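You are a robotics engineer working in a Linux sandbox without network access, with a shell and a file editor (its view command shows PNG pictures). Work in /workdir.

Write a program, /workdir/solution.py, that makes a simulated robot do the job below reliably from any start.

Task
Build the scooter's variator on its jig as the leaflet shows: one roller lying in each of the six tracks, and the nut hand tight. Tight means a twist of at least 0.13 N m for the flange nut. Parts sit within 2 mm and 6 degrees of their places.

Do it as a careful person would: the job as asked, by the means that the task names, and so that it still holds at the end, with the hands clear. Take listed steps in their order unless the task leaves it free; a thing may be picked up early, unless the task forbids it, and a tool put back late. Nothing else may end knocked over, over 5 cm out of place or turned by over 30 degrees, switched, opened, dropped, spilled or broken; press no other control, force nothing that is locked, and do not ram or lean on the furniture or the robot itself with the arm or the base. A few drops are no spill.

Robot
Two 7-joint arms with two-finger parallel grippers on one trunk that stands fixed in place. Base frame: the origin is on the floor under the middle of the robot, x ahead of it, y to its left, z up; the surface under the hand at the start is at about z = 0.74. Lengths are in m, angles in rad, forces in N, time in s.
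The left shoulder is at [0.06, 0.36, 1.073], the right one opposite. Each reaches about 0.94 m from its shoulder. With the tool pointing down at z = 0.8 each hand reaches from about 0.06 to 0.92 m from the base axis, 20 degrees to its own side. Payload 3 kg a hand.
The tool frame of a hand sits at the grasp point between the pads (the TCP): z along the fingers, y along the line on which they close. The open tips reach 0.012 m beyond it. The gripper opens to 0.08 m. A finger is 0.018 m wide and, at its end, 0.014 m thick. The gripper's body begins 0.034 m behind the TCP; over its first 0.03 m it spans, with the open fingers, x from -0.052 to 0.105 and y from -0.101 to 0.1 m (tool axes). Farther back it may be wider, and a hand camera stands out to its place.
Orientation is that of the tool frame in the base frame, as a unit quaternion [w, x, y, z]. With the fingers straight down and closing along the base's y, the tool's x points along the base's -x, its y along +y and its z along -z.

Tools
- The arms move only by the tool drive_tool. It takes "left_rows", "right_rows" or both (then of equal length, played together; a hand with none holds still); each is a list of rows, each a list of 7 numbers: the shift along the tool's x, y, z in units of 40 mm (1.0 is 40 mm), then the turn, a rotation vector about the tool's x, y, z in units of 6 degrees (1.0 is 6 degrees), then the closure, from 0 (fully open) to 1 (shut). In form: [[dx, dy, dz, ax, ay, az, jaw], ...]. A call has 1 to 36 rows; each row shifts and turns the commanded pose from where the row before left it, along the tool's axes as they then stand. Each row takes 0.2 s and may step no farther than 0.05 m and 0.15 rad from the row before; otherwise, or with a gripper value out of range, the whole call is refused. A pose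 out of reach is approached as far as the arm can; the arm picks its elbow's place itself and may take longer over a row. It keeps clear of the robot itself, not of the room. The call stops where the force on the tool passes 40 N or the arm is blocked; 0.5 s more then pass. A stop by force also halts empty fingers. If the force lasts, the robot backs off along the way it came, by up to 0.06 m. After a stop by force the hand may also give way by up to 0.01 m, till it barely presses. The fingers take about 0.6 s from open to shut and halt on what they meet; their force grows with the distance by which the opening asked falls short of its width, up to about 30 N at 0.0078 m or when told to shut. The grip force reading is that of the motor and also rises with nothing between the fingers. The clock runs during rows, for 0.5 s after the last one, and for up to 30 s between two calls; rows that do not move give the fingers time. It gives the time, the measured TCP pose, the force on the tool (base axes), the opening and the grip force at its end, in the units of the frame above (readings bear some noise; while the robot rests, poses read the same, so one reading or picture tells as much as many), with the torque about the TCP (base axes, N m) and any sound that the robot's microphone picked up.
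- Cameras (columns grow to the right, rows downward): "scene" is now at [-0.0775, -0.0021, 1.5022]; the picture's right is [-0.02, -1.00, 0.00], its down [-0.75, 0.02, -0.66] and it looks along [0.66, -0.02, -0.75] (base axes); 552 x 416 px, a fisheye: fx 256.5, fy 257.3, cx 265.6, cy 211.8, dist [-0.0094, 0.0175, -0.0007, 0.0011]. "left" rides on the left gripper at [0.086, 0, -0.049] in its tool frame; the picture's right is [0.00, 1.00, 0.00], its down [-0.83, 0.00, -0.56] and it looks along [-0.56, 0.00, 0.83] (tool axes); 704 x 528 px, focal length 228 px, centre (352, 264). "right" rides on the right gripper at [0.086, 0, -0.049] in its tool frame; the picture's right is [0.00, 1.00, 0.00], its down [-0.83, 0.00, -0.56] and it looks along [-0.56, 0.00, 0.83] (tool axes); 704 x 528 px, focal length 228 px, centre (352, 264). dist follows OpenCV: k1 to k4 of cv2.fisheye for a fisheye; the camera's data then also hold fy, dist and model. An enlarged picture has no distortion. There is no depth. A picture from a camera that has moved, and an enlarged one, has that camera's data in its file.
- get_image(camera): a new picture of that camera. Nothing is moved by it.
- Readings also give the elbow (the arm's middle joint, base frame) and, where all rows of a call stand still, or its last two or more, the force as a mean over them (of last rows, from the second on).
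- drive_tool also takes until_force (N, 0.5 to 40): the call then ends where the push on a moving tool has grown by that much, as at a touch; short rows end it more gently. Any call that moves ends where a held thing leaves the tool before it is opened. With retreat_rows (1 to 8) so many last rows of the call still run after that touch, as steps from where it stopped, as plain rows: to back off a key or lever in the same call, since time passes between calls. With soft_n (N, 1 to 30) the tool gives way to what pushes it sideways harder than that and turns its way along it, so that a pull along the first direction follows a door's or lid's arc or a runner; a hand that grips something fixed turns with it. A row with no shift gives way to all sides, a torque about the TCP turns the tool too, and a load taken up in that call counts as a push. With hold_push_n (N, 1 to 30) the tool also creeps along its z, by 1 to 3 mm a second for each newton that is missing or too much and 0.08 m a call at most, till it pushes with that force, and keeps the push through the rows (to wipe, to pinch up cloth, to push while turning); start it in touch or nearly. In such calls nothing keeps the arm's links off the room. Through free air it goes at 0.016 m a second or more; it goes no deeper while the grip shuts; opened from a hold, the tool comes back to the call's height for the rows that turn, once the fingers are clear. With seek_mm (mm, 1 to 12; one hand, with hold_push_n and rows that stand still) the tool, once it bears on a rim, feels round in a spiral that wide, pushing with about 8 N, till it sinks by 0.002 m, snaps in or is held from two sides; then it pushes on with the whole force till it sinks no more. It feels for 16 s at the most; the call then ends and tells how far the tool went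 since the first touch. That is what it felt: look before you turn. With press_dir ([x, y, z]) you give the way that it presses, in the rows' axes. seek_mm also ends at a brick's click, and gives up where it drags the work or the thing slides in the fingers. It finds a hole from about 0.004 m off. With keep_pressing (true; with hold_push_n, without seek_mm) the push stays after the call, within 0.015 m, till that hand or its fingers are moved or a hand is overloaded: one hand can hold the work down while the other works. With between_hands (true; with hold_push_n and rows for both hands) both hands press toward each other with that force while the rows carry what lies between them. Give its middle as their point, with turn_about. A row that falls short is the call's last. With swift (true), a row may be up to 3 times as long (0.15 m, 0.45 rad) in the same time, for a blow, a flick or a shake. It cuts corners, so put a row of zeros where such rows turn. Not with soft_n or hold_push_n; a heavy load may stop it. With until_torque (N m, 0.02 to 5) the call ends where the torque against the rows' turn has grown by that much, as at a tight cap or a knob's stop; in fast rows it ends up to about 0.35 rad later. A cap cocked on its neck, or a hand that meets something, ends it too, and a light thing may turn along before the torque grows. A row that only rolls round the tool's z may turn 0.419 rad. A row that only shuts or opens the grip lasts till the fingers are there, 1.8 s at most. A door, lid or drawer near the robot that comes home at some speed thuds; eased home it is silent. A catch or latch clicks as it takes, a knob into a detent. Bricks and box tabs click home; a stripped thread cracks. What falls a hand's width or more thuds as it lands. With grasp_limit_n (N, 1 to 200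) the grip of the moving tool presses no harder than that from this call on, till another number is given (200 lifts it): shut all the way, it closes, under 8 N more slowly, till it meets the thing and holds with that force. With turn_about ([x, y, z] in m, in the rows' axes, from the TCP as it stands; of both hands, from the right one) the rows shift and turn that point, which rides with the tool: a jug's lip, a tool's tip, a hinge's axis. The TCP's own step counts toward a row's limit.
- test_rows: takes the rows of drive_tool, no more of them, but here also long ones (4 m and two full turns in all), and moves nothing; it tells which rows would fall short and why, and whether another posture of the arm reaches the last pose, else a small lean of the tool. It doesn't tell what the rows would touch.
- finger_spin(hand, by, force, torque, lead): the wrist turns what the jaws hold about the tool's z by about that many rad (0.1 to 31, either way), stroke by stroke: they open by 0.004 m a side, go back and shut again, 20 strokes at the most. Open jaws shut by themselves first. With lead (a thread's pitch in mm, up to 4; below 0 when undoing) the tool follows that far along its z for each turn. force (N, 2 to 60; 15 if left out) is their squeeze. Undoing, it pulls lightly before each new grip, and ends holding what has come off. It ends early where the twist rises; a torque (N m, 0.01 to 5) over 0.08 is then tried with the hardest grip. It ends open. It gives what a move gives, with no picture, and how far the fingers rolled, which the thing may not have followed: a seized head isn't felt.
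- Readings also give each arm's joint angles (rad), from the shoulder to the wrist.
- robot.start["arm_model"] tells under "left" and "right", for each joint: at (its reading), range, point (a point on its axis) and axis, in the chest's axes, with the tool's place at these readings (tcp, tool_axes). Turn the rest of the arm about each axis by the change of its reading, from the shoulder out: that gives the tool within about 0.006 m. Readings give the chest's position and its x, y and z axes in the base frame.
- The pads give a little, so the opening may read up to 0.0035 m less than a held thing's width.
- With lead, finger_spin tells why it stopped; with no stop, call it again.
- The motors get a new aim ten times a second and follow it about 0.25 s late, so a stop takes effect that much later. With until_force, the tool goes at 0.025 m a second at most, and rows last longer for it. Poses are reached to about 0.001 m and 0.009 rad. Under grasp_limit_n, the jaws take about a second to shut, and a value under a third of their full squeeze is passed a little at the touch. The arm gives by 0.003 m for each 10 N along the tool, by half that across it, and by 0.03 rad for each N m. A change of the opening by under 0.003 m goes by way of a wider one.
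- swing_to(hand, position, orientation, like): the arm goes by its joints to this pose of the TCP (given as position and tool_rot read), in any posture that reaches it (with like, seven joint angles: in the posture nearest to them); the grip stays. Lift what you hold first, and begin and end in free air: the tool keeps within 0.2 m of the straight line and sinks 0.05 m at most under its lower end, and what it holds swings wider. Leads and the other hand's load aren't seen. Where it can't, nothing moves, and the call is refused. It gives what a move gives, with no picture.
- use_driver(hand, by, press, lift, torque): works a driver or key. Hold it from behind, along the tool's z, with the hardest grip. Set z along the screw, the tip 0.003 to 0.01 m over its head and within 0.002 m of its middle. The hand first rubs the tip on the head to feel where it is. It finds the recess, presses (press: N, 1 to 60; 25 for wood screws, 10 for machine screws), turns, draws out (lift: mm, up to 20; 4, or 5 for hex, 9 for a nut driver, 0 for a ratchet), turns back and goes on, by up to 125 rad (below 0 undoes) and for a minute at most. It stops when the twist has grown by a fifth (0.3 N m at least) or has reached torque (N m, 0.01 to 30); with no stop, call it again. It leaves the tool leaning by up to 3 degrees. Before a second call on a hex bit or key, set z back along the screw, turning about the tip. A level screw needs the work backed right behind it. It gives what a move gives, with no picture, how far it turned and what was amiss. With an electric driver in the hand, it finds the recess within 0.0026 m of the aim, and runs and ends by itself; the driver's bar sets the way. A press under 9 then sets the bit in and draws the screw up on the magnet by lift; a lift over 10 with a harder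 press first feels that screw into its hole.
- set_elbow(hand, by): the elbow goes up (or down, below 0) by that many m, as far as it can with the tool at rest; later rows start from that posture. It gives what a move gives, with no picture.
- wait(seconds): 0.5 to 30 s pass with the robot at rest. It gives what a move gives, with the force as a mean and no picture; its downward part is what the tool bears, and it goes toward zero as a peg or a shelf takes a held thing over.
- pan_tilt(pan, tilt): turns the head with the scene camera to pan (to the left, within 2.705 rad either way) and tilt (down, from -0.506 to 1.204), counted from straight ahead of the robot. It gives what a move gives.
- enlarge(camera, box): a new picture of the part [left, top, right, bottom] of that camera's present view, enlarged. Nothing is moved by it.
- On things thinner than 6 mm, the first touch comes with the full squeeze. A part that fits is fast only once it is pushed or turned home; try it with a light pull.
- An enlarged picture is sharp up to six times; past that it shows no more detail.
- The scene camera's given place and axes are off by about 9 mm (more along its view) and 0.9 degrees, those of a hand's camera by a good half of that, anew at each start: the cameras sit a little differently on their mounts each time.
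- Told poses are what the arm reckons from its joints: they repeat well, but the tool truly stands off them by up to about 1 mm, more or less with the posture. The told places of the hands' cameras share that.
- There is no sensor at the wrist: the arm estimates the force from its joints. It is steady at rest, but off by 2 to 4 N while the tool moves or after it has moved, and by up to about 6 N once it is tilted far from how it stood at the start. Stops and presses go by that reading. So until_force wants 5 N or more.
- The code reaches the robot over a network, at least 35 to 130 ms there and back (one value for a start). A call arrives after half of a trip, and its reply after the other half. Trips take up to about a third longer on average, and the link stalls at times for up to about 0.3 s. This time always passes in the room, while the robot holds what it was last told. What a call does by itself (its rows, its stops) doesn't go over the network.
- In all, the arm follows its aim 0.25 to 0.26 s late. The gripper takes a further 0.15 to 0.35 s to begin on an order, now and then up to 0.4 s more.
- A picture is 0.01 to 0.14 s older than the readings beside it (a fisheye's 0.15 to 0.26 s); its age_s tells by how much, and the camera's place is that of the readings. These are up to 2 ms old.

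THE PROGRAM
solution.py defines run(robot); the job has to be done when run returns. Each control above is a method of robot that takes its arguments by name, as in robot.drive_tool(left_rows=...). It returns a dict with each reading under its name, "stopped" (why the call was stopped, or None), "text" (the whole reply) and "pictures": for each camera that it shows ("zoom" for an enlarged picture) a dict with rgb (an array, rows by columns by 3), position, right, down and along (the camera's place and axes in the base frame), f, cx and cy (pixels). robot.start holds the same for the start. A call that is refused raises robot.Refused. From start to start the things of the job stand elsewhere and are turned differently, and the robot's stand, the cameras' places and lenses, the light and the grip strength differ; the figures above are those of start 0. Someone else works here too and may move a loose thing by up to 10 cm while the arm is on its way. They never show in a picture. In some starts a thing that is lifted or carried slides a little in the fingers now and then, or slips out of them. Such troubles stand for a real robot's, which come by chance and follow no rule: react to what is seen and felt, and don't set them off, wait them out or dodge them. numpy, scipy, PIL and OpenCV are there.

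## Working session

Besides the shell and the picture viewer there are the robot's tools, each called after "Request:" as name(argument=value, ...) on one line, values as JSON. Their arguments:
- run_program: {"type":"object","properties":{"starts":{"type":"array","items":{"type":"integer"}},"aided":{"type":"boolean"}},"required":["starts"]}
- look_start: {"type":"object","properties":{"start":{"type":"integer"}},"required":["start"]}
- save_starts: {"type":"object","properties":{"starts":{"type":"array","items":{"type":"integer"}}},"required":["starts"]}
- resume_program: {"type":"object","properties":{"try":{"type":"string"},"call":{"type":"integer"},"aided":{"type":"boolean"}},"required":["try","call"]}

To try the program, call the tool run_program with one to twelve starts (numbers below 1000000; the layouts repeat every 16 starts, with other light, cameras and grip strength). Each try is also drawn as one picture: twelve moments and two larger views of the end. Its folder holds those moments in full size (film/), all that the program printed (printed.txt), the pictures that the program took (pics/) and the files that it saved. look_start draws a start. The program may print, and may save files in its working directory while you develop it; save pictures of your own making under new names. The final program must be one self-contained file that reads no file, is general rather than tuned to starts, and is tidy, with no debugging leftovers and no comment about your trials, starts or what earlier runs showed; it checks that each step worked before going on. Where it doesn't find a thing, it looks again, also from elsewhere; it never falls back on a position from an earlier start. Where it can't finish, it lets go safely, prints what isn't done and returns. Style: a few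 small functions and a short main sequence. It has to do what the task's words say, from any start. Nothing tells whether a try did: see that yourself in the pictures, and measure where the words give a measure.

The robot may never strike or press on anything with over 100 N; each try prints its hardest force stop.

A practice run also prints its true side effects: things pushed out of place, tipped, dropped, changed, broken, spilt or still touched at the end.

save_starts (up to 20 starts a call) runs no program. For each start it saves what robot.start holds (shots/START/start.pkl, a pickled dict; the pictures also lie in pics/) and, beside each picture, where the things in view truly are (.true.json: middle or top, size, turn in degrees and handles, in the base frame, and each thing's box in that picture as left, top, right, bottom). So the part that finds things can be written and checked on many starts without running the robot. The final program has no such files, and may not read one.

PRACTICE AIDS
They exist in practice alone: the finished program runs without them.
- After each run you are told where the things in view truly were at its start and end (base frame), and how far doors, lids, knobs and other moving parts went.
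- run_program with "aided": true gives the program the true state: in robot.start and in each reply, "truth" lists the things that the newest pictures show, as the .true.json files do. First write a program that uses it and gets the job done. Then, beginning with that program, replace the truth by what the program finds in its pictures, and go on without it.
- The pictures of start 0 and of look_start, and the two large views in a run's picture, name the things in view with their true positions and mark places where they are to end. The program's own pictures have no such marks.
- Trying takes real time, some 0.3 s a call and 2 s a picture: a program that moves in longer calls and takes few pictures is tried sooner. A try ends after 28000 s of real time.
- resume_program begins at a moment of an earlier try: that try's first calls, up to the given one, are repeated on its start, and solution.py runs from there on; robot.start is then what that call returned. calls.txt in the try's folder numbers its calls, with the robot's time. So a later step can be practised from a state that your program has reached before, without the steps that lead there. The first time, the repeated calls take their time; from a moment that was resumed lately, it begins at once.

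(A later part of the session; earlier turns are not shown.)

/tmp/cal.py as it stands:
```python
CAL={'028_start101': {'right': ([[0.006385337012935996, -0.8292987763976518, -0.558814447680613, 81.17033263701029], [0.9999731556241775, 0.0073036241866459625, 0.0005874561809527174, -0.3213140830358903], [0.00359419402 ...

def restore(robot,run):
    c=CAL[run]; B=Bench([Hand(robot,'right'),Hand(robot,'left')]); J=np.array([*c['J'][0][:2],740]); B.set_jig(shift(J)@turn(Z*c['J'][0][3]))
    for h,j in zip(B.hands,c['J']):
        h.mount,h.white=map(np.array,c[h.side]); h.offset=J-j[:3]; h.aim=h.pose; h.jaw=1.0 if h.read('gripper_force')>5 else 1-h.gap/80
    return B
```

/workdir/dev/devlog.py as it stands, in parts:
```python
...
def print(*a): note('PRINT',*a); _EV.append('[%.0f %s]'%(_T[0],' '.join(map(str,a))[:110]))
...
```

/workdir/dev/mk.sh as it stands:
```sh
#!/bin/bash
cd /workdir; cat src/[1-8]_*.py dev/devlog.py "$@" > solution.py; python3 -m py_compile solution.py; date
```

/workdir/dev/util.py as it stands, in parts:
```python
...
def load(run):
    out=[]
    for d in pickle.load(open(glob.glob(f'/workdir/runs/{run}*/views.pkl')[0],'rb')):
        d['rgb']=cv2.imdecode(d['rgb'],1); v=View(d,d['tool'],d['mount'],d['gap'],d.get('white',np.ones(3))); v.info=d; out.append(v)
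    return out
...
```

```bash
cd /workdir; grep -n "" runs/028_start99/log.txt | sed -n 625,727p | grep -v "fit find_stray" | cut -c1-215; grep -c "" runs/028_start99/log.txt; grep PRINT runs/028_start99/log.txt
```

```text
625: 712.1 c341      l let_go<slide_on_shaft<build_in 4 [809.5  -8.1 893.4] err [0.37 0.11 0.22] 0.3 gap 26.9 F [-0.6 -1.  -0.8] Mz -0.16 st 0.45 q 16 -26 44 -154 m-162  
626: 719.6 c342      l travel<view_work<check_work 32 [768.2  14.6 898.2] err [0.5  0.14 0.06] 0.4 gap 44.9 F [-0.6 -1.1 -1.6] Mz -0.12 st 0.75 q -5 4 68 -2 m-0  
627: 719.6 c343    look 87 left view_work [814.99  -9.65 812.  ] 52
628: 719.6 c343    fit refit 87 ramp plate 0.57 [815.28  -9.72 816.71] ax[-0. -0.  1.] yaw -58.7
629: 719.6 c343    fit check_seat 87 bright washer 0.65 [815.17  -9.05 829.5 ] ax[-0. -0.  1.] yaw 62.2
630: 719.6 c343  CHECK bright washer True missing 0 [([0.2, 0.6, 90.7], 1.0)] strays []
631: 719.6 c343  CHOOSE cpu 0.11 ('right', np.float64(3.9), array([599.21,  96.1 , 747.06]), False)
632: 725.2 c344      l travel<park<inspect 22 [399.6 479.9 999.7] err [-0.37 -0.14 -0.27] 0.4 gap 44.9 F [-2.2 -2.  -1.2] Mz -0.13 st 0.72 q -27 -18 52 -6 m-19  
633: 730.9 c345      r travel<inspect<fetch 23 [594.9 120.5 814.5] err [ 0.62 -0.18 -0.32] 0.4 gap 26.2 F [-1.4  0.8  2.4] Mz 0.06 st 0.29 q 140 21 70 -65 m-47  
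634: 730.9 c346    look 88 right inspect [599.21  96.1  747.06] 36.50
635: 730.9 c346  inspect flange nut 0.76 [599.14  95.33 739.89] ax[ 0. -0.  1.] yaw 42.4 moved [-0.07 -0.77 -0.17]
636: 730.9 c346  PICK flange nut right cost 3.86 w 19 lean 20 tip 20 -> lean 20 tip 20 goal [814.99  -9.65 838.  ] ax[0. 0. 1.] yaw -177.9 held [ 0.29  0.   12.2 ] gz 105.0
637: 732.7 c347      r travel<pick<pick 4 [598.1  99.3 792.9] err [-0.09 -0.37 -0.4 ] 0.3 gap 26.2 F [-2.1  2.   2.1] Mz 0.10 st 0.04 q 141 21 64 -67 m-48  
638: 734.8 c348      r feel<pick<pick 7 [598.5  99.3 758.8] err [ 0.32 -0.36  0.5 ] 0.3 gap 26.2 F [-1.4  0.6  1. ] Mz 0.11 st 0.12 q 142 22 62 -66 m-47  
639: 736.0 c349      r set_gap<pick<pick 1 [598.8  98.9 758.2] err [ 0.62 -0.76 -0.1 ] 0.3 gap 18.4 F [-0.5  2.1  0.4] Mz 0.10 st 0.12 q 142 22 62 -66 m-47  
640: 737.5 c350      r move<pick<pick 4 [598.8  99.3 777.9] err [ 0.61 -0.37 -0.4 ] 0.3 gap 18.4 F [0.  3.  0.1] Mz 0.02 st 0.07 q 141 21 63 -67 m-47  
641: 740.5 c351      r travel<carry<slide_on_shaft 20 [711.3  40.6 853.9] err [-100.13   50.37  -13.41] 37.7 gap 0.0 F [-0.4  1.8  1.1] Mz -0.04 st 0.00 q 144 19 51 -117 m-99 STOP RAISED 
642: 740.5 c351  PRINT Setback: the flange nut has slipped out of the fingers.
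643: 741.8 c352      r set_gap<let_go<clear_hands 1 [710.   42.  853.5] err [-1.3  1.4 -0.4] 0.1 gap 8.2 F [-0.8  2.4  0.3] Mz 0.08 st 0.00 q 144 19 51 -117 m-99  
644: 743.2 c353      r let_go<clear_hands<recover 4 [710.1  42.1 898.3] err [-1.2  1.5 -0.6] 0.2 gap 8.2 F [-2.4  1.4  0.7] Mz -0.05 st 0.00 q 142 19 54 -118 m-100  
645: 749.7 c354      r travel<park<scan 29 [ 397.7 -476.9 1001.5] err [-2.3   3.1   1.45] 0.3 gap 8.2 F [-1.6  2.3  2. ] Mz 0.04 st 0.72 q 46 32 58 -44 m-19  
646: 750.7 c355      r travel<park<scan 2 [ 400.  -480.5 1000.7] err [ 0.   -0.5   0.65] 0.3 gap 8.2 F [-2.3  1.4  2.1] Mz 0.01 st 0.69 q 47 33 58 -45 m-19  
647: 755.6 c356      l travel<scan<recover 19 [721.4  42.5 971.9] err [0.2  0.06 0.64] 0.3 gap 79.9 F [-1.8 -3.1 -1.3] Mz -0.13 st 0.55 q -5 8 82 22 m24  
648: 755.6 c357    look 89 left scan [674.93  40.43 740.  ] 125
649: 755.6 c358    look 90 left scan [824.93  40.61 740.  ] 125
650: 755.6 c358  scan 50.25 cpu 0.38 [('nut', 0.55, 637, 112, 747)]
651: 760.9 c359      l travel<park<view_work 20 [ 400.2  479.9 1000.1] err [ 0.23 -0.14  0.13] 0.3 gap 79.9 F [-0.8 -0.9 -1.5] Mz -0.20 st 0.71 q -27 -18 52 -6 m-19  
652: 766.2 c360      r travel<view_work<check_work 21 [763.3 -22.  902.1] err [-0.65  0.35 -1.54] 0.3 gap 44.9 F [-2.5  0.   2. ] Mz 0.23 st 0.63 q 134 43 74 -14 m1  
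653: 766.2 c361    look 91 right view_work [814.99  -9.65 812.  ] 52
654: 766.2 c361    fit refit 91 ramp plate 0.75 [815.54  -9.87 816.54] ax[-0. -0.  1.] yaw -58.4
655: 766.2 c361    fit check_seat 91 flange nut 0.18 [814.42 -10.16 841.35] ax[-0.02 -0.01  1.  ] yaw 90.3
663: 766.2 c361  CHECK flange nut False missing 1 [] strays []
664: 766.2 c361  CHOOSE cpu 1.02 ('left', np.float64(28.6), array([637.39, 112.09, 746.77]), True)
665: 775.9 c362      r travel<park<inspect 22 [ 399.9 -480.8 1000.2] err [-0.1  -0.8   0.15] 0.3 gap 44.9 F [-1.5  2.2  2.9] Mz 0.17 st 0.69 q 45 30 57 -43 m-19  
666: 781.5 c363      l travel<inspect<fetch 22 [629.8  69.2 812.2] err [0.91 0.62 0.95] 0.3 gap 30.3 F [-1.8 -1.8 -0.6] Mz -0.31 st 0.17 q 0 -41 74 -41 m-41  
667: 781.5 c364    look 92 left inspect [637.39 112.09 746.77] 36.50
668: 781.5 c364  inspect flange nut 0.67 [637.01 111.3  754.4 ] ax[-0.  0. -1.] yaw -13.1 moved [-0.4  -0.78  0.63]
669: 781.5 c364  PICK flange nut left cost 9.96 w 23 lean 45 tip 45 -> lean 27 tip -27 goal [659.99  -3.18 753.86] ax[-0.   -0.95 -0.31] yaw 90.0 held [-5.91  0.    8.91] gz 11.7
670: 785.0 c365      l travel<pick<pick 12 [636.5 109.7 793.4] err [ 0.91 -0.04  0.54] 0.3 gap 30.3 F [-1.2 -1.7 -0.1] Mz -0.14 st 0.47 q -4 -67 46 -46 m-44  
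671: 787.2 c366      l feel<pick<pick 8 [636.1 110.  758.5] err [0.56 0.21 0.64] 0.3 gap 30.3 F [-1.7 -2.5  1.1] Mz -0.04 st 0.49 q -5 -68 45 -43 m-41  
672: 788.5 c367      l set_gap<pick<pick 1 [636.  110.1 758.4] err [0.46 0.31 0.54] 0.2 gap 21.1 F [-1.5 -3.   0. ] Mz -0.01 st 0.50 q -5 -69 44 -43 m-41  
673: 790.0 c368      l move<pick<pick 4 [635.9 109.8 778.2] err [0.33 0.04 0.34] 0.2 gap 21.1 F [-2.2 -0.3 -2.4] Mz -0.37 st 0.48 q -5 -68 45 -45 m-43  
674: 794.6 c369      l travel<carry<set_down 20 [660.   -0.  781.7] err [ 0.04 -0.2   0.12] 0.2 gap 21.1 F [-1.4 -3.2  0.1] Mz -0.14 st 0.24 q 36 -8 24 -68 m-102  
675: 794.6 c370    look 93 left regard [660.01 -10.05 776.85] 20.95
676: 794.6 c370    fit regard 93 flange nut 0.61 [660.07  -4.38 779.07] ax[-0.   -0.96 -0.3 ] yaw 90.5
677: 794.6 c370    held True [-7.67  0.04  9.23] change [-0.99  0.04  0.32] [ 0.26 -0.7  -0.13]
678: 796.9 c371      l feel<set_down<fetch 7 [660.2   1.3 756.5] err [0.3  0.13 0.95] 0.2 gap 21.1 F [-2.2 -0.9  0.4] Mz -0.06 st 0.25 q 34 -9 23 -68 m-103  
679: 798.1 c372      l set_gap<let_go<set_down 1 [660.    1.1 755.3] err [ 0.1  -0.07 -0.25] 0.2 gap 27.9 F [-2.8 -2.9 -1.1] Mz -0.12 st 0.25 q 34 -9 23 -68 m-103  
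680: 799.6 c373      l let_go<set_down<fetch 4 [660.4   1.4 800.4] err [ 0.5   0.23 -0.15] 0.1 gap 27.9 F [-1.  -1.3 -2.1] Mz -0.19 st 0.21 q 36 -8 25 -67 m-99  
681: 799.6 c373  CHOOSE cpu 2.56 ('right', np.float64(14.3), array([659.99,  -9.84, 751.5 ]), False)
682: 807.3 c374      l travel<park<inspect 22 [ 400.4  479.  1000.7] err [ 0.43 -1.04  0.73] 0.3 gap 27.9 F [-2.  -2.6 -2.4] Mz -0.16 st 0.69 q 27 17 52 -32 m-19  
683: 812.0 c375      r travel<inspect<fetch 19 [659.3 -50.8 811.3] err [-0.69  0.79  0.14] 0.2 gap 25.8 F [-1.3 -0.7 -0.3] Mz 0.01 st 0.29 q 47 -17 25 -66 m-109  
684: 812.0 c376    look 94 right inspect [659.99  -9.84 751.5 ] 36.50
685: 812.0 c376  inspect flange nut 0.76 [658.86  -0.45 751.37] ax[ 0.04 -0.99 -0.13] yaw 92.2 moved [-0.85  2.45 -1.01]
686: 812.0 c376  PICK flange nut right cost 18.38 w 19 lean 37 tip 37 -> lean 60 tip -60 goal [814.99  -9.65 838.  ] ax[0. 0. 1.] yaw 77.1 held [ 6.93  0.   11.5 ] gz 105.0
687: 820.3 c377      r travel<pick<pick 36 [659.  -20.2 790.3] err [-0.62 -0.35 -0.2 ] 0.2 gap 25.8 F [-3.2 -1.   3.7] Mz 0.05 st 0.40 q 24 39 28 73 m61  
688: 822.4 c378      r feel<pick<pick 7 [659.  -19.8 755.2] err [-0.62  0.05 -0.3 ] 0.2 gap 25.8 F [-2.5  1.3  1.8] Mz 0.03 st 0.43 q 24 40 26 71 m58  
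689: 823.4 c379      r set_gap<pick<pick 1 [658.8 -19.8 755. ] err [-0.82  0.05 -0.5 ] 0.2 gap 20.7 F [-2.6  1.   2.5] Mz 0.00 st 0.43 q 24 40 26 71 m58  
690: 824.9 c380      r move<pick<pick 4 [658.9 -19.6 775.8] err [-0.72  0.25  0.3 ] 0.2 gap 20.7 F [-2.5 -0.3 -0.1] Mz 0.02 st 0.41 q 24 40 28 72 m60  
691: 832.5 c381      r travel<carry<slide_on_shaft 35 [813.4 -15.5 867.7] err [-0.25 -0.01 -0.08] 0.3 gap 20.7 F [-5.8  2.5  0.6] Mz -0.26 st 0.59 q 63 -4 27 -81 m-115  
692: 832.5 c382    look 95 right regard [814.67  -9.66 855.92] 20.95
693: 832.5 c382    fit regard 95 flange nut 0.00 [ -2578.43 -34243.95 -13986.66] ax[ 0. -0.  1.] yaw 107.1
694: 832.5 c382    held False [ 7.16  0.   11.05] change [0. 0. 0.] [0. 0. 0.]
695: 832.5 c382  PRINT Setback: the flange nut has shifted in the fingers.
696: 835.9 c383      r travel<carry<set_down 13 [673.8  12.9 794.5] err [ 0.08 -1.44 10.16] 3.5 gap 20.7 F [-11.1  -5.1  -9.8] Mz -0.56 st 0.78 q 59 -6 4 -80 m-137 STOP stopped in row 13 (right hand): the force on t
697: 835.9 c383  PRINT Setback: the right hand was stopped: stopped in row 13 (right hand): the force on the tool passed its limit at 48 N (the readings are from after the stop); the commanded pose is now the measur
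698: 838.1 c384      r untangle<clear_hands<recover 5 [672.3  11.  945.1] err [-1.5 -1.9  0.6] 1.5 gap 20.7 F [-4.2  1.8 -1.4] Mz -0.26 st 0.68 q 68 -3 9 -71 m-124  
699: 838.1 c385  PRINT Setback: the robot refused a call: it found no way there; nothing moved.
700: 839.8 c386      r untangle<clear_hands<recover 5 [ 672.6   11.  1094.4] err [ 0.3  0.  -0.7] 0.1 gap 20.7 F [-2.2  1.2 -2.2] Mz -0.16 st 0.52 q 78 1 19 -62 m-104  
701: 846.7 c388      r travel<carry<set_down 16 [664.8 -20.2 789.2] err [-0.26 -0.41 -0.88] 0.4 gap 20.7 F [-2.5  0.   1. ] Mz 0.07 st 0.00 q 13 -14 43 -7 m-15  
702: 846.7 c389    look 96 right regard [659.74 -25.25 778.09] 20.95
703: 846.7 c389    fit regard 96 flange nut 0.73 [655.98 -28.89 773.95] ax[0.62 0.6  0.5 ] yaw 92.8
704: 846.7 c389    held True [ 6.36  0.03 11.66] change [-0.8   0.03  0.61] [-25.79  -0.32 -14.5 ]
705: 848.9 c390      r feel<set_down<put_away 7 [662.6 -17.5 764.1] err [0.19 0.07 0.24] 0.2 gap 20.7 F [-1.9  2.3  3.3] Mz 0.09 st 0.13 q -7 -30 43 28 m32  
706: 850.2 c391      r set_gap<let_go<set_down 1 [662.2 -18.  763.6] err [-0.21 -0.43 -0.26] 0.2 gap 27.9 F [-3.6  1.1  2.5] Mz 0.23 st 0.13 q -7 -30 43 28 m32  
707: 851.6 c392      r let_go<set_down<put_away 4 [662.5 -18.3 808.7] err [ 0.09 -0.73 -0.16] 0.2 gap 27.5 F [-2.1  2.8  2.4] Mz 0.01 st 0.11 q -7 -30 46 26 m29  
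708: 854.5 c393      r travel<scan<recover 11 [714.6  -0.7 978.1] err [ 0.12 -0.37 -0.4 ] 0.2 gap 79.9 F [-1.2  2.1  1.2] Mz 0.14 st 0.78 q 3 2 85 28 m27  
709: 854.5 c394    look 97 right scan [674.99 -10.01 740.  ] 125
710: 854.5 c395    look 98 right scan [824.99  -9.82 740.  ] 125
711: 854.5 c395  scan -0.19 cpu 0.39 [('nut', 0.58, 653, -31, 747)]
712: 857.7 c396      r travel<view_work<check_work 7 [764.2 -23.3 902.9] err [ 0.25 -0.95 -0.74] 0.2 gap 44.9 F [-0.8  0.4  1.8] Mz 0.08 st 0.63 q 5 -4 67 2 m1  
713: 857.7 c397    look 99 right view_work [814.99  -9.65 812.  ] 52
714: 857.7 c397    fit refit 99 ramp plate 0.75 [815.63  -9.94 816.42] ax[0. 0. 1.] yaw -58.4
715: 857.7 c397    fit check_seat 99 flange nut 0.14 [813.77 -11.09 838.43] ax[-0.01 -0.01  1.  ] yaw 88.8
723: 857.7 c397  CHECK flange nut False missing 1 [] strays [('flange nut', [817.3, -8.3, 826.1])]
724: 857.7 c397  CHOOSE cpu 0.23 None
725: 857.7 c397  DRAG 0.00 inf None
726: 857.7 c397  PRINT Setback: there is no way to take hold of the flange nut.
727: 864.0 c398      r travel<scan<recover 7 [714.5   0.5 979.5] err [0.02 0.83 1.  ] 0.1 gap 79.9 F [-0.3  1.7 -0.9] Mz 0.28 st 0.80 q 3 2 86 28 m27  
797
 740.5 c351  PRINT Setback: the flange nut has slipped out of the fingers.
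 832.5 c382  PRINT Setback: the flange nut has shifted in the fingers.
 835.9 c383  PRINT Setback: the right hand was stopped: stopped in row 13 (right hand): the force on the tool passed its limit at 48 N (the readings are from after the stop); the commanded pose is now the measured one.
 838.1 c385  PRINT Setback: the robot refused a call: it found no way there; nothing moved.
 857.7 c397  PRINT Setback: there is no way to take hold of the flange nut.
 866.9 c402  PRINT Setback: there is no way to take hold of the flange nut.
 905.9 c415  PRINT Setback: the flange nut has slipped out of the fingers.
 922.0 c423  PRINT Setback: there is no way to take hold of the flange nut.
 922.0 c423  PRINT Not done: the nut is not tight; parts not built in: flange nut (1).
```

```bash
cd /workdir; cat dev/util.py dev/show.py dev/t_drag.py; ls shots | head -40; python3 - <<'E'
import json,glob
for s in (5,10):
    f=glob.glob(f'shots/{s}/pics/*scene*.true.json')
    print(f)
    for t in json.load(open(f[0])): print(t)
E
```

```text
import glob, pickle, time, sys
SRC=''.join(open(f).read() for f in sorted(glob.glob('/workdir/src/[1-8]_*.py')))
exec(compile(SRC,'src','exec'))
SHAPES={x.name:x for x in list(ORDER)+[JIG,BOARD]}
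np.set_printoptions(precision=2,suppress=True,linewidth=170)
def toolpose(pic,r,h,mode='b'):
    C=np.eye(4); C[:3,:3]=Rotation.from_matrix(np.array([pic['right'],pic['down'],pic['along']]).T).as_matrix(); C[:3,3]=np.array(pic['position'])*1000
    T=C@inv(LENS)
    return T if mode=='a' else placed(T,np.array(r[h+'_position'])*1000)
def draw(view,items,gamma=0.7):
    im=np.ascontiguousarray((255*(view.rgb/view.rgb.max())**gamma).astype('u1')[...,::-1])
    for shape,T in items:
        for u,v in view.outline(shape,T)[1]:
            cv2.circle(im,(int(u*16),int(v*16)),14,(0,0,255),-1,cv2.LINE_AA,4)
    return im
def mont(ims,cols,w=704,out='/tmp/m.png'):
    ims=[cv2.resize(i,(w,w*3//4),interpolation=cv2.INTER_AREA) for i in ims]
    while len(ims)%cols: ims.append(np.zeros_like(ims[0]))
    cv2.imwrite(out,np.vstack([np.hstack(ims[i:i+cols]) for i in range(0,len(ims),cols)]))
def load(run):
    out=[]
    for d in pickle.load(open(glob.glob(f'/workdir/runs/{run}*/views.pkl')[0],'rb')):
        d['rgb']=cv2.imdecode(d['rgb'],1); v=View(d,d['tool'],d['mount'],d['gap'],d.get('white',np.ones(3))); v.info=d; out.append(v)
    return out
def runof(s): return glob.glob(f'/workdir/runs/01[56]_start{s%16+16}')[0].split('/')[-1]
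def tiles(s):
    V=load(runof(s)); J=V[0].info['jigs']
    out=[v for v in V if abs(v.info['point'][2]-740)<3 and not np.allclose(v.info['mount'],LENS) and any(abs(v.info['point'][0]-J[v.info['side']][0,3]-x)<6 for x in (-145,35,-75))]
    for side in J:
        cal=[v for v in V if v.info['side']==side and abs(v.info['point'][2]-760)<3][-1]; mine=[v for v in out if v.info['side']==side]
        cal.camera=cal.tool@mine[0].info['mount']; cal.eye=cal.camera[:3,3]
        w=np.percentile(cal.colours(apply(J[side],LABEL)),75,axis=0)
        for v in mine: v.white=w
    return out,J
import sys; sys.path.insert(0,'/workdir/dev')
from util import *
names=SHAPES
run=sys.argv[1]; V=load(run); ims=[]
for a in sys.argv[2:]:
    plain=a.endswith('p'); v=V[int(a.rstrip('p'))]; best={}
    for n,s,T in v.info['fits']:
        if s>best.get(n,(0,))[0]: best[n]=(s,T)
    im=draw(v,[] if plain else [(names[n],T) for n,(s,T) in best.items()])
    cv2.putText(im,a+' '+v.info['by']+' '+' '.join('%s %.2f'%(n[-6:],s) for n,(s,T) in best.items()),(5,22),0,.7,(0,255,255),2); ims.append(im)
n=len(ims); mont(ims,1 if n==1 else 2 if n<=4 else 3 if n<=9 else 4,704 if n<=4 else 520 if n<=9 else 400)
import sys; sys.path.insert(0,'/workdir/dev')
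from t_plan import *
for s in map(int,sys.argv[1:]):
    B=scene(s)
    for p in B.loose:
        if p.shape is ROLLER and sum(len(g) for g in pick_plans(B,B.hands,p))<4:
            keep=B.sightings; B.forget(p.middle,1); B.built=[Part(SHEAVE,B.on_shaft(49.2,62))]; t=time.time(); c,h,T,w=plan_drag(B,p,[g for seat in B.free_seats(ROLLER) for g in releases(ROLLER,seat)]); B.sightings=keep; q=apply(inv(B.jig),p.middle)
            print(s,q,c,h and h.side,T is not None and lean(T),w,time.time()-t)
            if h: 
                keep=B.sightings; B.forget(p.middle,1); n=Part(ROLLER,shift(w)@p.pose); g=pick_plans(B,B.hands,n); print('  after',[ (len(x),round(min(y.cost for y in x),1),x[0].grip.width) for x in g]); B.sightings=keep
0
1
10
11
12
13
14
15
2
3
4
5
6
7
8
9
['shots/5/pics/000_scene.true.json']
time_s
things
['shots/10/pics/000_scene.true.json']
time_s
things
```

```bash
cd /workdir; python3 - <<'E'
import json,glob
for s in (5,10):
    f=glob.glob(f'shots/{s}/pics/*scene*.true.json')
    print(f)
    for t in json.load(open(f[0]))['things']: print({k:v for k,v in t.items() if k!='box'})
E
cat dev/t_map.py; python3 dev/t_drag.py 5 10 14 0
```

```text
['shots/5/pics/000_scene.true.json']
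{'name': 'dark shim', 'centre': [0.576, 0.369, 0.763], 'size': [0.027, 0.026, 0.002], 'yaw': -95.0, 'tilt': 0, 'foot_top_z': [0.762, 0.764]}
{'name': 'steel sleeve', 'centre': [0.664, 0.109, 0.754], 'size': [0.02, 0.02, 0.028], 'yaw': -98.0, 'tilt': 0, 'foot_top_z': [0.74, 0.768]}
{'name': 'sliding sheave', 'centre': [0.566, 0.456, 0.759], 'size': [0.09, 0.09, 0.039], 'yaw': 163.0, 'tilt': 0, 'foot_top_z': [0.74, 0.779]}
{'name': 'ramp plate', 'centre': [0.658, 0.196, 0.77], 'size': [0.082, 0.077, 0.013], 'yaw': -95.0, 'tilt': 0, 'foot_top_z': [0.764, 0.777]}
{'name': 'bright washer', 'centre': [0.565, 0.239, 0.763], 'size': [0.022, 0.021, 0.002], 'yaw': -95.0, 'tilt': 0, 'foot_top_z': [0.762, 0.764]}
{'name': 'roller weight', 'centre': [0.618, -0.02, 0.748], 'size': [0.016, 0.013, 0.016], 'yaw': -26.0, 'tilt': 0, 'foot_top_z': [0.74, 0.756]}
{'name': 'roller weight', 'centre': [0.548, -0.372, 0.76], 'size': [0.016, 0.013, 0.016], 'yaw': -48.0, 'tilt': 5, 'foot_top_z': [0.751, 0.769]}
{'name': 'roller weight', 'centre': [0.648, -0.349, 0.76], 'size': [0.016, 0.013, 0.016], 'yaw': 177.0, 'tilt': 5, 'foot_top_z': [0.751, 0.769]}
{'name': 'roller weight', 'centre': [0.75, -0.216, 0.748], 'size': [0.016, 0.013, 0.016], 'yaw': -153.0, 'tilt': 5, 'foot_top_z': [0.739, 0.757]}
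{'name': 'roller weight', 'centre': [0.507, -0.226, 0.748], 'size': [0.016, 0.013, 0.016], 'yaw': 7.0, 'tilt': 0, 'foot_top_z': [0.74, 0.756]}
{'name': 'roller weight', 'centre': [0.71, -0.422, 0.76], 'size': [0.016, 0.013, 0.016], 'yaw': 6.0, 'tilt': 5, 'foot_top_z': [0.751, 0.769]}
{'name': 'guide bush', 'centre': [0.493, -0.269, 0.747], 'size': [0.016, 0.016, 0.015], 'yaw': 57.0, 'tilt': 0, 'foot_top_z': [0.74, 0.755]}
{'name': 'guide bush', 'centre': [0.499, -0.005, 0.747], 'size': [0.016, 0.016, 0.015], 'yaw': -47.0, 'tilt': 0, 'foot_top_z': [0.74, 0.755]}
{'name': 'guide bush', 'centre': [0.507, -0.378, 0.747], 'size': [0.016, 0.016, 0.015], 'yaw': -116.0, 'tilt': 0, 'foot_top_z': [0.74, 0.755]}
{'name': 'flange nut', 'centre': [0.705, 0.414, 0.75], 'size': [0.023, 0.023, 0.014], 'yaw': 176.0, 'tilt': 92, 'foot_top_z': [0.735, 0.766]}
{'name': 'sheave board', 'centre': [0.627, 0.264, 0.753], 'size': [0.28, 0.2, 0.026], 'yaw': -95.0, 'tilt': 0, 'foot_top_z': [0.74, 0.765]}
['shots/10/pics/000_scene.true.json']
{'name': 'dark shim', 'centre': [0.658, 0.252, 0.763], 'size': [0.027, 0.026, 0.002], 'yaw': -90.0, 'tilt': 0, 'foot_top_z': [0.762, 0.764]}
{'name': 'steel sleeve', 'centre': [0.656, -0.039, 0.754], 'size': [0.02, 0.02, 0.028], 'yaw': -22.0, 'tilt': 0, 'foot_top_z': [0.74, 0.768]}
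{'name': 'sliding sheave', 'centre': [0.758, 0.222, 0.771], 'size': [0.09, 0.09, 0.039], 'yaw': -90.0, 'tilt': 0, 'foot_top_z': [0.752, 0.791]}
{'name': 'ramp plate', 'centre': [0.753, 0.087, 0.77], 'size': [0.082, 0.077, 0.013], 'yaw': -90.0, 'tilt': 0, 'foot_top_z': [0.764, 0.777]}
{'name': 'bright washer', 'centre': [0.658, 0.122, 0.763], 'size': [0.022, 0.021, 0.002], 'yaw': -90.0, 'tilt': 0, 'foot_top_z': [0.762, 0.764]}
{'name': 'roller weight', 'centre': [0.628, -0.295, 0.746], 'size': [0.016, 0.013, 0.016], 'yaw': -90.0, 'tilt': 90, 'foot_top_z': [0.74, 0.753]}
{'name': 'roller weight', 'centre': [0.86, -0.311, 0.748], 'size': [0.016, 0.013, 0.016], 'yaw': 160.0, 'tilt': 118, 'foot_top_z': [0.737, 0.759]}
{'name': 'roller weight', 'centre': [0.758, -0.513, 0.76], 'size': [0.016, 0.013, 0.016], 'yaw': -51.0, 'tilt': 0, 'foot_top_z': [0.752, 0.768]}
{'name': 'roller weight', 'centre': [0.821, -0.233, 0.748], 'size': [0.016, 0.013, 0.016], 'yaw': 73.0, 'tilt': 0, 'foot_top_z': [0.74, 0.756]}
{'name': 'roller weight', 'centre': [0.669, -0.423, 0.76], 'size': [0.016, 0.013, 0.016], 'yaw': -180.0, 'tilt': 0, 'foot_top_z': [0.752, 0.768]}
{'name': 'roller weight', 'centre': [0.601, -0.268, 0.748], 'size': [0.016, 0.013, 0.016], 'yaw': -130.0, 'tilt': 0, 'foot_top_z': [0.74, 0.756]}
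{'name': 'guide bush', 'centre': [0.898, -0.285, 0.747], 'size': [0.016, 0.016, 0.015], 'yaw': 82.0, 'tilt': 0, 'foot_top_z': [0.74, 0.755]}
{'name': 'guide bush', 'centre': [0.716, -0.17, 0.747], 'size': [0.016, 0.016, 0.015], 'yaw': -95.0, 'tilt': 0, 'foot_top_z': [0.74, 0.755]}
{'name': 'guide bush', 'centre': [0.626, -0.404, 0.747], 'size': [0.016, 0.016, 0.015], 'yaw': 68.0, 'tilt': 0, 'foot_top_z': [0.74, 0.755]}
{'name': 'flange nut', 'centre': [0.635, -0.148, 0.747], 'size': [0.023, 0.023, 0.014], 'yaw': -137.0, 'tilt': 0, 'foot_top_z': [0.74, 0.754]}
{'name': 'sheave board', 'centre': [0.718, 0.152, 0.753], 'size': [0.28, 0.2, 0.026], 'yaw': -90.0, 'tilt': 0, 'foot_top_z': [0.74, 0.765]}
import sys; sys.path.insert(0,'/workdir/dev')
from t_plan import *
ims=[]
for s in map(int,sys.argv[1:]):
    B=scene(s); k=1.2
    xs,ys=np.meshgrid(np.arange(-260,120,1/k),np.arange(60,-520,-1/k),indexing='ij')
    P=apply(B.jig,np.stack([xs,ys,xs*0],-1).reshape(-1,3)); H=np.zeros(len(P))
    for b in B.blocks():
        if b is TABLE_TOP: continue
        c=apply(b.frame,Z*b.top/2)
        for dz in (-6,0,6):
            ins=b.distance(P*(1,1,0)+Z*(c[2]+dz))<=0; H[ins]=np.maximum(H[ins],b.summit-740)
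    im=cv2.applyColorMap(np.uint8(np.clip(H*6,0,255)).reshape(xs.shape)[::-1],cv2.COLORMAP_VIRIDIS).copy()
    for p in B.loose:
        q=apply(inv(B.jig),p.middle); u,v=int((60-q[1])*k),int((120-q[0])*k)
        n=sum(len(g) for g in pick_plans(B,B.hands,p)); m=sum(len(g) for g in pinch_plans(B,B.hands,p))
        cv2.putText(im,'%s %d/%d'%(p.shape.name.split()[-1][:4],n,m),(u-30,v+25),0,.42,(255,255,255),1)
        a=p.pose[:3,2]*14*k; cv2.line(im,(int(u+a[1]),int(v+a[0])),(int(u-a[1]),int(v-a[0])),(0,0,255),1)
        if n==0: print(s,p.shape.name,q,p.pose[:3,2],m)
    cv2.putText(im,str(s),(5,25),0,.9,(255,255,255),2); ims.append(im)
while len(ims)%2: ims.append(ims[0]*0)
cv2.imwrite('/tmp/m.png',np.vstack([np.hstack(ims[i:i+2]) for i in range(0,len(ims),2)]))
import 0.7993354797363281 {'dark shim': 60, 'bright washer': 70, 'steel sleeve': 170, 'sliding sheave': 44, 'ramp plate': 328, 'guide bush': 637, 'flange nut': 400, 'pin': 55, 'roller': 180}
5 [  42.74 -207.3     7.91] 19.405980157486535 right 30/30 [ 0. 40.  0.] 0.7102975845336914
  after []
10 [  44.83 -200.85    7.89] 3.551408590199838 right 30/30 [ 0. 40.  0.] 0.2765328884124756
  after [(9, np.float64(2.7), 13)]
14 [  11.75 -330.98   19.96] 7.492577456017717 right 15/-15 [-34.64  20.     0.  ] 1.7234997749328613
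  after [(8, np.float64(3.5), 13)]
```

```bash
cd /workdir; python3 dev/t_map.py 5 10 14 0
```

```text
import 0.7348282337188721 {'dark shim': 60, 'bright washer': 70, 'steel sleeve': 170, 'sliding sheave': 44, 'ramp plate': 328, 'guide bush': 637, 'flange nut': 400, 'pin': 55, 'roller': 180}
5 roller [  42.74 -207.3     7.91] [-0.27  0.96  0.  ] 0
10 roller [  44.83 -200.85    7.89] [0.34 0.94 0.01] 0
14 roller [  11.75 -330.98   19.96] [-0.6   0.8  -0.01] 8
```

View /tmp/m.png

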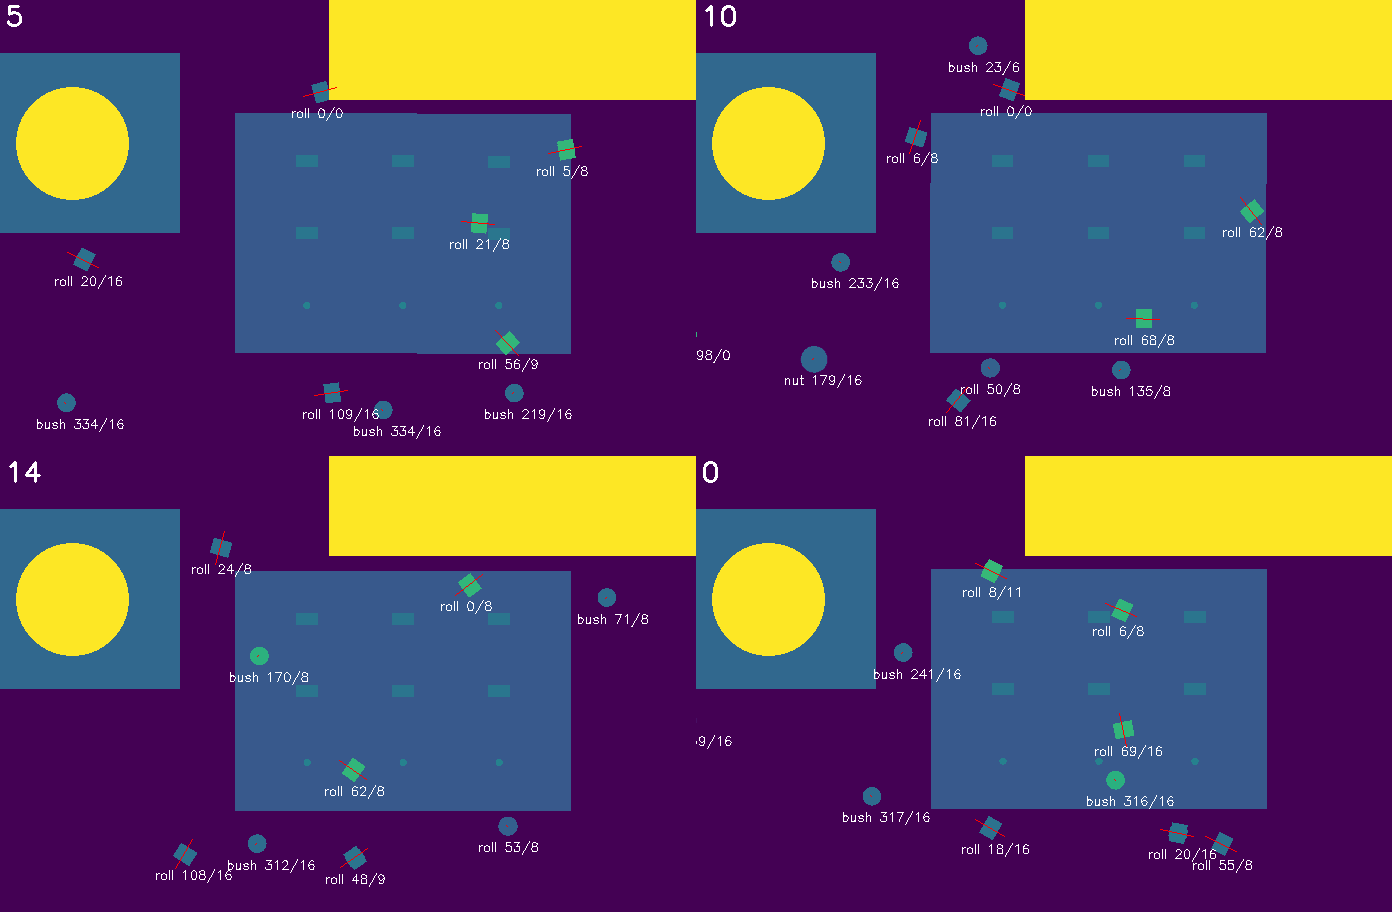

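```bash
cd /workdir; grep -n -A14 "DRAG" runs/030_start101/log.txt | grep -v "fit " | head -50 | cut -c1-230; cat dev/mkexp.py dev/x7.py; sed -n 1,12p runs/028_start101/calls.txt | cut -c1-200
```

```text
499: 559.9 c256  DRAG 0.52 inf None
500- 559.9 c256  PRINT Setback: there is no way to take hold of the roller.
501- 562.1 c257      r set_gap<let_go<clear_hands 1 [ 720.  -194.3  820.4] err [ 0.1  0.3 -0.1] 0.4 gap 31.1 F [ 0.1  1.6 -0.5] Mz -0.24 st 0.29 q 8 -58 37 -72 m-75  
502- 563.5 c258      r let_go<clear_hands<recover 4 [ 720.1 -194.9  864.6] err [ 0.2 -0.3 -0.9] 0.4 gap 31.1 F [-1.1  2.1 -1.4] Mz -0.18 st 0.25 q 10 -55 40 -76 m-79  
503- 570.3 c259      r travel<scan<recover 27 [ 616.4 -194.3  974.4] err [ 0.18  0.1  -0.13] 0.6 gap 80.1 F [0.  0.7 0.1] Mz 0.04 st 0.00 q 9 0 63 16 m14  
504- 570.3 c260    look 98 right scan [ 574.03 -194.36  740.  ] 125
505- 570.3 c261    look 99 right scan [ 724.03 -194.62  740.  ] 125
506- 570.3 c261  scan -184.64 cpu 0.35 [('bush', 0.78, 492, -269, 748), ('roller', 0.47, 749, -216, 748)]
507- 576.7 c262      r travel<view_work<check_work 24 [688.2  38.2 897.5] err [-0.04  0.02  0.09] 0.3 gap 45.1 F [-2.3  1.5 -1.4] Mz -0.18 st 0.17 q 17 -40 71 -63 m-68  
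508- 576.7 c263    look 100 right view_work [714.35  -9.96 812.  ] 52
--
538: 576.7 c263  DRAG 0.53 25.28 [ 0. 40.  0.]
539- 582.9 c264      r travel<drag<fetch 16 [ 756.1 -202.9  787.5] err [0.3  0.43 0.16] 0.4 gap 0.0 F [-1.9  0.5 -0.6] Mz -0.10 st 0.11 q 8 -39 67 -51 m-54  
540- 585.6 c265      r feel<drag<fetch 9 [ 756.5 -202.5  765.6] err [0.7  0.83 4.26] 0.4 gap 0.0 F [-0.8  1.8 -0.6] Mz -0.26 st 0.18 q 7 -39 66 -51 m-53 STOP stopped in row 9 (right hand): the force on the tool changed by as much 
541- 590.4 c266      r press<drag<fetch 21 [ 756.9 -166.1  755.4] err [  1.08  -2.8  -10.21] 0.2 gap 0.0 F [-2.2 -3.9  3.9] Mz 0.03 st 0.46 q 8 -38 70 -50 m-53  
542- 591.9 c267      r move<drag<fetch 5 [ 756.2 -163.9  792.5] err [-0.7  2.2 -2.9] 0.3 gap 0.0 F [-0.9 -0.1 -2.3] Mz -0.07 st 0.36 q 8 -37 71 -51 m-54  
543- 596.5 c268      r travel<scan<find 20 [ 615.2 -174.4  972.3] err [-1.05  1.64 -2.23] 0.4 gap 80.1 F [ 1.4 -0.2 -0.5] Mz 0.01 st 0.00 q 9 1 63 18 m16  
544- 596.5 c269    look 101 right scan [ 574.06 -176.    740.  ] 125
545- 596.5 c270    look 102 right scan [ 724.06 -176.26  740.  ] 125
546- 596.5 c270  scan -166.28 cpu 0.18 [('roller', 0.61, 748, -208, 746)]
547- 596.5 c270  CHOOSE cpu 0.18 None
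548: 596.5 c270  DRAG 0.73 inf None
549- 596.5 c270  PRINT Setback: there is no way to take hold of the roller.
550- 599.0 c271      r travel<scan<recover 3 [ 616.2 -176.4  974.2] err [-0.05 -0.36 -0.33] 0.4 gap 80.1 F [-0.1  0.7 -0.3] Mz -0.05 st 0.00 q 9 0 64 18 m16  
551- 599.0 c272    look 103 right scan [ 574.06 -176.    740.  ] 125
552- 599.0 c273    look 104 right scan [ 724.06 -176.26  740.  ] 125
553- 599.0 c273  scan -166.28 cpu 0.19 [('roller', 0.6, 748, -208, 746)]
554- 605.3 c274      r travel<view_work<check_work 24 [688.7  38.  897.4] err [ 0.46 -0.18 -0.01] 0.3 gap 45.1 F [-2.5  0.4  0.2] Mz -0.03 st 0.19 q 17 -40 72 -63 m-68  
555- 605.3 c275    look 105 right view_work [714.35  -9.96 812.  ] 52
--
585: 605.3 c275  DRAG 0.77 inf None
586- 605.3 c275  PRINT Setback: there is no way to take hold of the roller.
587- 608.5 c276      r set_gap<let_go<clear_hands 1 [688.8  37.8 897.4] err [ 0.1 -0.2  0. ] 0.2 gap 52.2 F [-2.   1.1 -0.4] Mz -0.05 st 0.19 q 17 -40 72 -63 m-68  
588- 609.9 c277      r let_go<clear_hands<recover 4 [689.7  37.7 942.2] err [ 1.  -0.3 -0.2] 0.1 gap 52.2 F [-1.7  1.7 -0.9] Mz -0.17 st 0.25 q 17 -39 75 -65 m-70  
589- 615.5 c278      r travel<park<scan 25 [ 400.7 -480.3 1002.1] err [ 0.7  -0.3   2.06] 0.3 gap 52.2 F [-0.5  1.5 -2. ] Mz -0.12 st 0.67 q -6 -4 50 -17 m-19  
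590- 620.1 c279      l travel<scan<recover 18 [621.1  37.7 970.7] err [-0.6  -0.26 -0.4 ] 0.4 gap 80.1 F [-0.1  0.2  1.2] Mz 0.17 st 0.00 q -7 8 68 25 m27  
591- 620.1 c280    look 106 left scan [574.43  38.24 740.  ] 125
592- 620.1 c281    look 107 left scan [724.43  37.98 740.  ] 125
593- 620.1 c281  scan 47.96 cpu 0.32 [('bush', 0.75, 498, -5, 748)]
594- 624.9 c282      l travel<park<view_work 19 [ 400.1  480.  1000. ] err [ 0.09 -0.04  0.02] 0.3 gap 80.1 F [ 0.8  0.1 -0.3] Mz 0.00 st 0.69 q -29 -18 52 -5 m-19  
595- 630.7 c283      r travel<view_work<check_work 24 [689.2  37.8 897.1] err [ 0.96 -0.38 -0.31] 0.2 gap 45.1 F [-2.2  1.4 -0.9] Mz -0.14 st 0.21 q 17 -41 72 -63 m-69  
596- 630.7 c284    look 108 right view_work [714.35  -9.96 812.  ] 52
--
640: 653.0 c295  DRAG 0.83 inf None
641- 653.0 c295  PRINT Setback: there is no way to take hold of the roller.
642- 658.8 c296      r travel<park<scan 18 [ 399.2 -480.1  999.6] err [-0.8  -0.1  -0.44] 0.3 gap 80.1 F [-0.2  1.  -0.8] Mz -0.08 st 0.72 q -6 -4 50 -17 m-20  
643- 663.0 c297      l travel<scan<recover 18 [621.9  38.4 969.1] err [ 0.2   0.44 -2.  ] 0.5 gap 80.1 F [-0.5  1.1  1.4] Mz 0.19 st 0.00 q -5 7 69 25 m26  
644- 663.0 c298    look 115 left scan [574.43  38.24 740.  ] 125
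645- 663.0 c299    look 116 left scan [724.43  37.98 740.  ] 125
646- 663.0 c299  scan 47.96 cpu 0.40 [('bush', 0.74, 498, -5, 748)]
import sys,re; sys.path.insert(0,'/workdir/dev')
from util import *
out={}
for run in sys.argv[2:]:
    V=load(run); L=open(glob.glob(f'/workdir/runs/{run}/log.txt')[0]).read()
    J=[np.array(m[0].split()+[m[1]],float) for m in re.findall(r'mount .* jig \[(.*?)\] ax.*yaw (\S+)',L)]
    d={}
    for side in ('right','left'):
        v=[v for v in V if v.info['side']==side][-1]; d[side]=(v.info['mount'].tolist(),np.array(v.white,float).tolist())
    d['J']=[j.tolist() for j in J]; out[run]=d
open('/tmp/cal.py','w').write('CAL=%r\n'%out+'''
def restore(robot,run):
    c=CAL[run]; B=Bench([Hand(robot,'right'),Hand(robot,'left')]); J=np.array([*c['J'][0][:2],740]); B.set_jig(shift(J)@turn(Z*c['J'][0][3]))
    for h,j in zip(B.hands,c['J']):
        h.mount,h.white=map(np.array,c[h.side]); h.offset=J-j[:3]; h.aim=h.pose; h.jaw=1.0 if h.read('gripper_force')>5 else 1-h.gap/80
    return B
''')
import os; os.system('bash /workdir/dev/mk.sh /tmp/cal.py '+sys.argv[1])
def probe(B,offsets):
    bring_seat_near(B,ROLLER)
    plan=fetch(B,ROLLER,[p for seat in B.free_seats(ROLLER) for p in releases(ROLLER,seat)])
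    hand, over = plan.hand, inv(B.fitted(SHEAVE)[0].pose) @ plan.goal
    ok=carry(B, hand, raised(plan.goal, 22)); _EV.append('\nheld %s %s'%(ok,hand.load.middle.round(1)))
    for side in offsets:
        B.refit(hand.look(apply(B.jig, Z * 72), 52)); S=B.fitted(SHEAVE)[0].pose
        tool = S @ over @ shift(Z * side) @ plan.grip.tool
        hand.move(raised(tool, 14)); left=hand.feel(tool, 2.5); e=(hand.pose-tool)[:3,3]@plan.goal[:3,2]; stop=bool(hand.reading['stopped'])
        ok=regard(hand); m=hand.load.middle
        if side is offsets[-1]: let_go(hand,4)
        else: hand.move(raised(tool, 22), 15)
        B.refit(hand.look(apply(B.jig, Z * 72), 52))
        _EV.append('\n side %.1f(%.1f) left %.1f %s held %s %s dyaw %.1f'%(side,side+e,left,'S'*stop,ok,m.round(1),bearing(B.fitted(SHEAVE)[0].pose[:3,0])-bearing(S[:3,0])))
    _EV.append('-> %s'%check_work(B,hand,ROLLER))
def body(robot):
    B=restore(robot,'028_start101'); h=B.hands[0]
    B.built=[Part(SHIM,B.on_shaft(47,0)),Part(SLEEVE,B.on_shaft(49,0)),Part(SHEAVE,B.on_shaft(49.2,62))]
    h.set_gap(45,move=False); view_work(B,h,True)
    for y in (-225,-375,-75): scan(B,h,y)
    probe(B,[0.0,0.6,-0.6,1.0,-1.0,1.4,-1.4,2.0,-2.0,0.01])
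    probe(B,[0.0,0.8,-0.8,1.2,-1.2,1.6,-1.6,0.01])
    for k in range(4): persist(B,build_in,ROLLER)
1 3.2 s drive_tool
2 5.8 s drive_tool
3 5.9 s enlarge
4 6.0 s enlarge
5 14.1 s drive_tool
6 14.9 s drive_tool
7 15.0 s enlarge
8 18.5 s drive_tool
9 18.6 s enlarge
10 21.9 s drive_tool
11 22.0 s enlarge
12 28.1 s drive_tool
```

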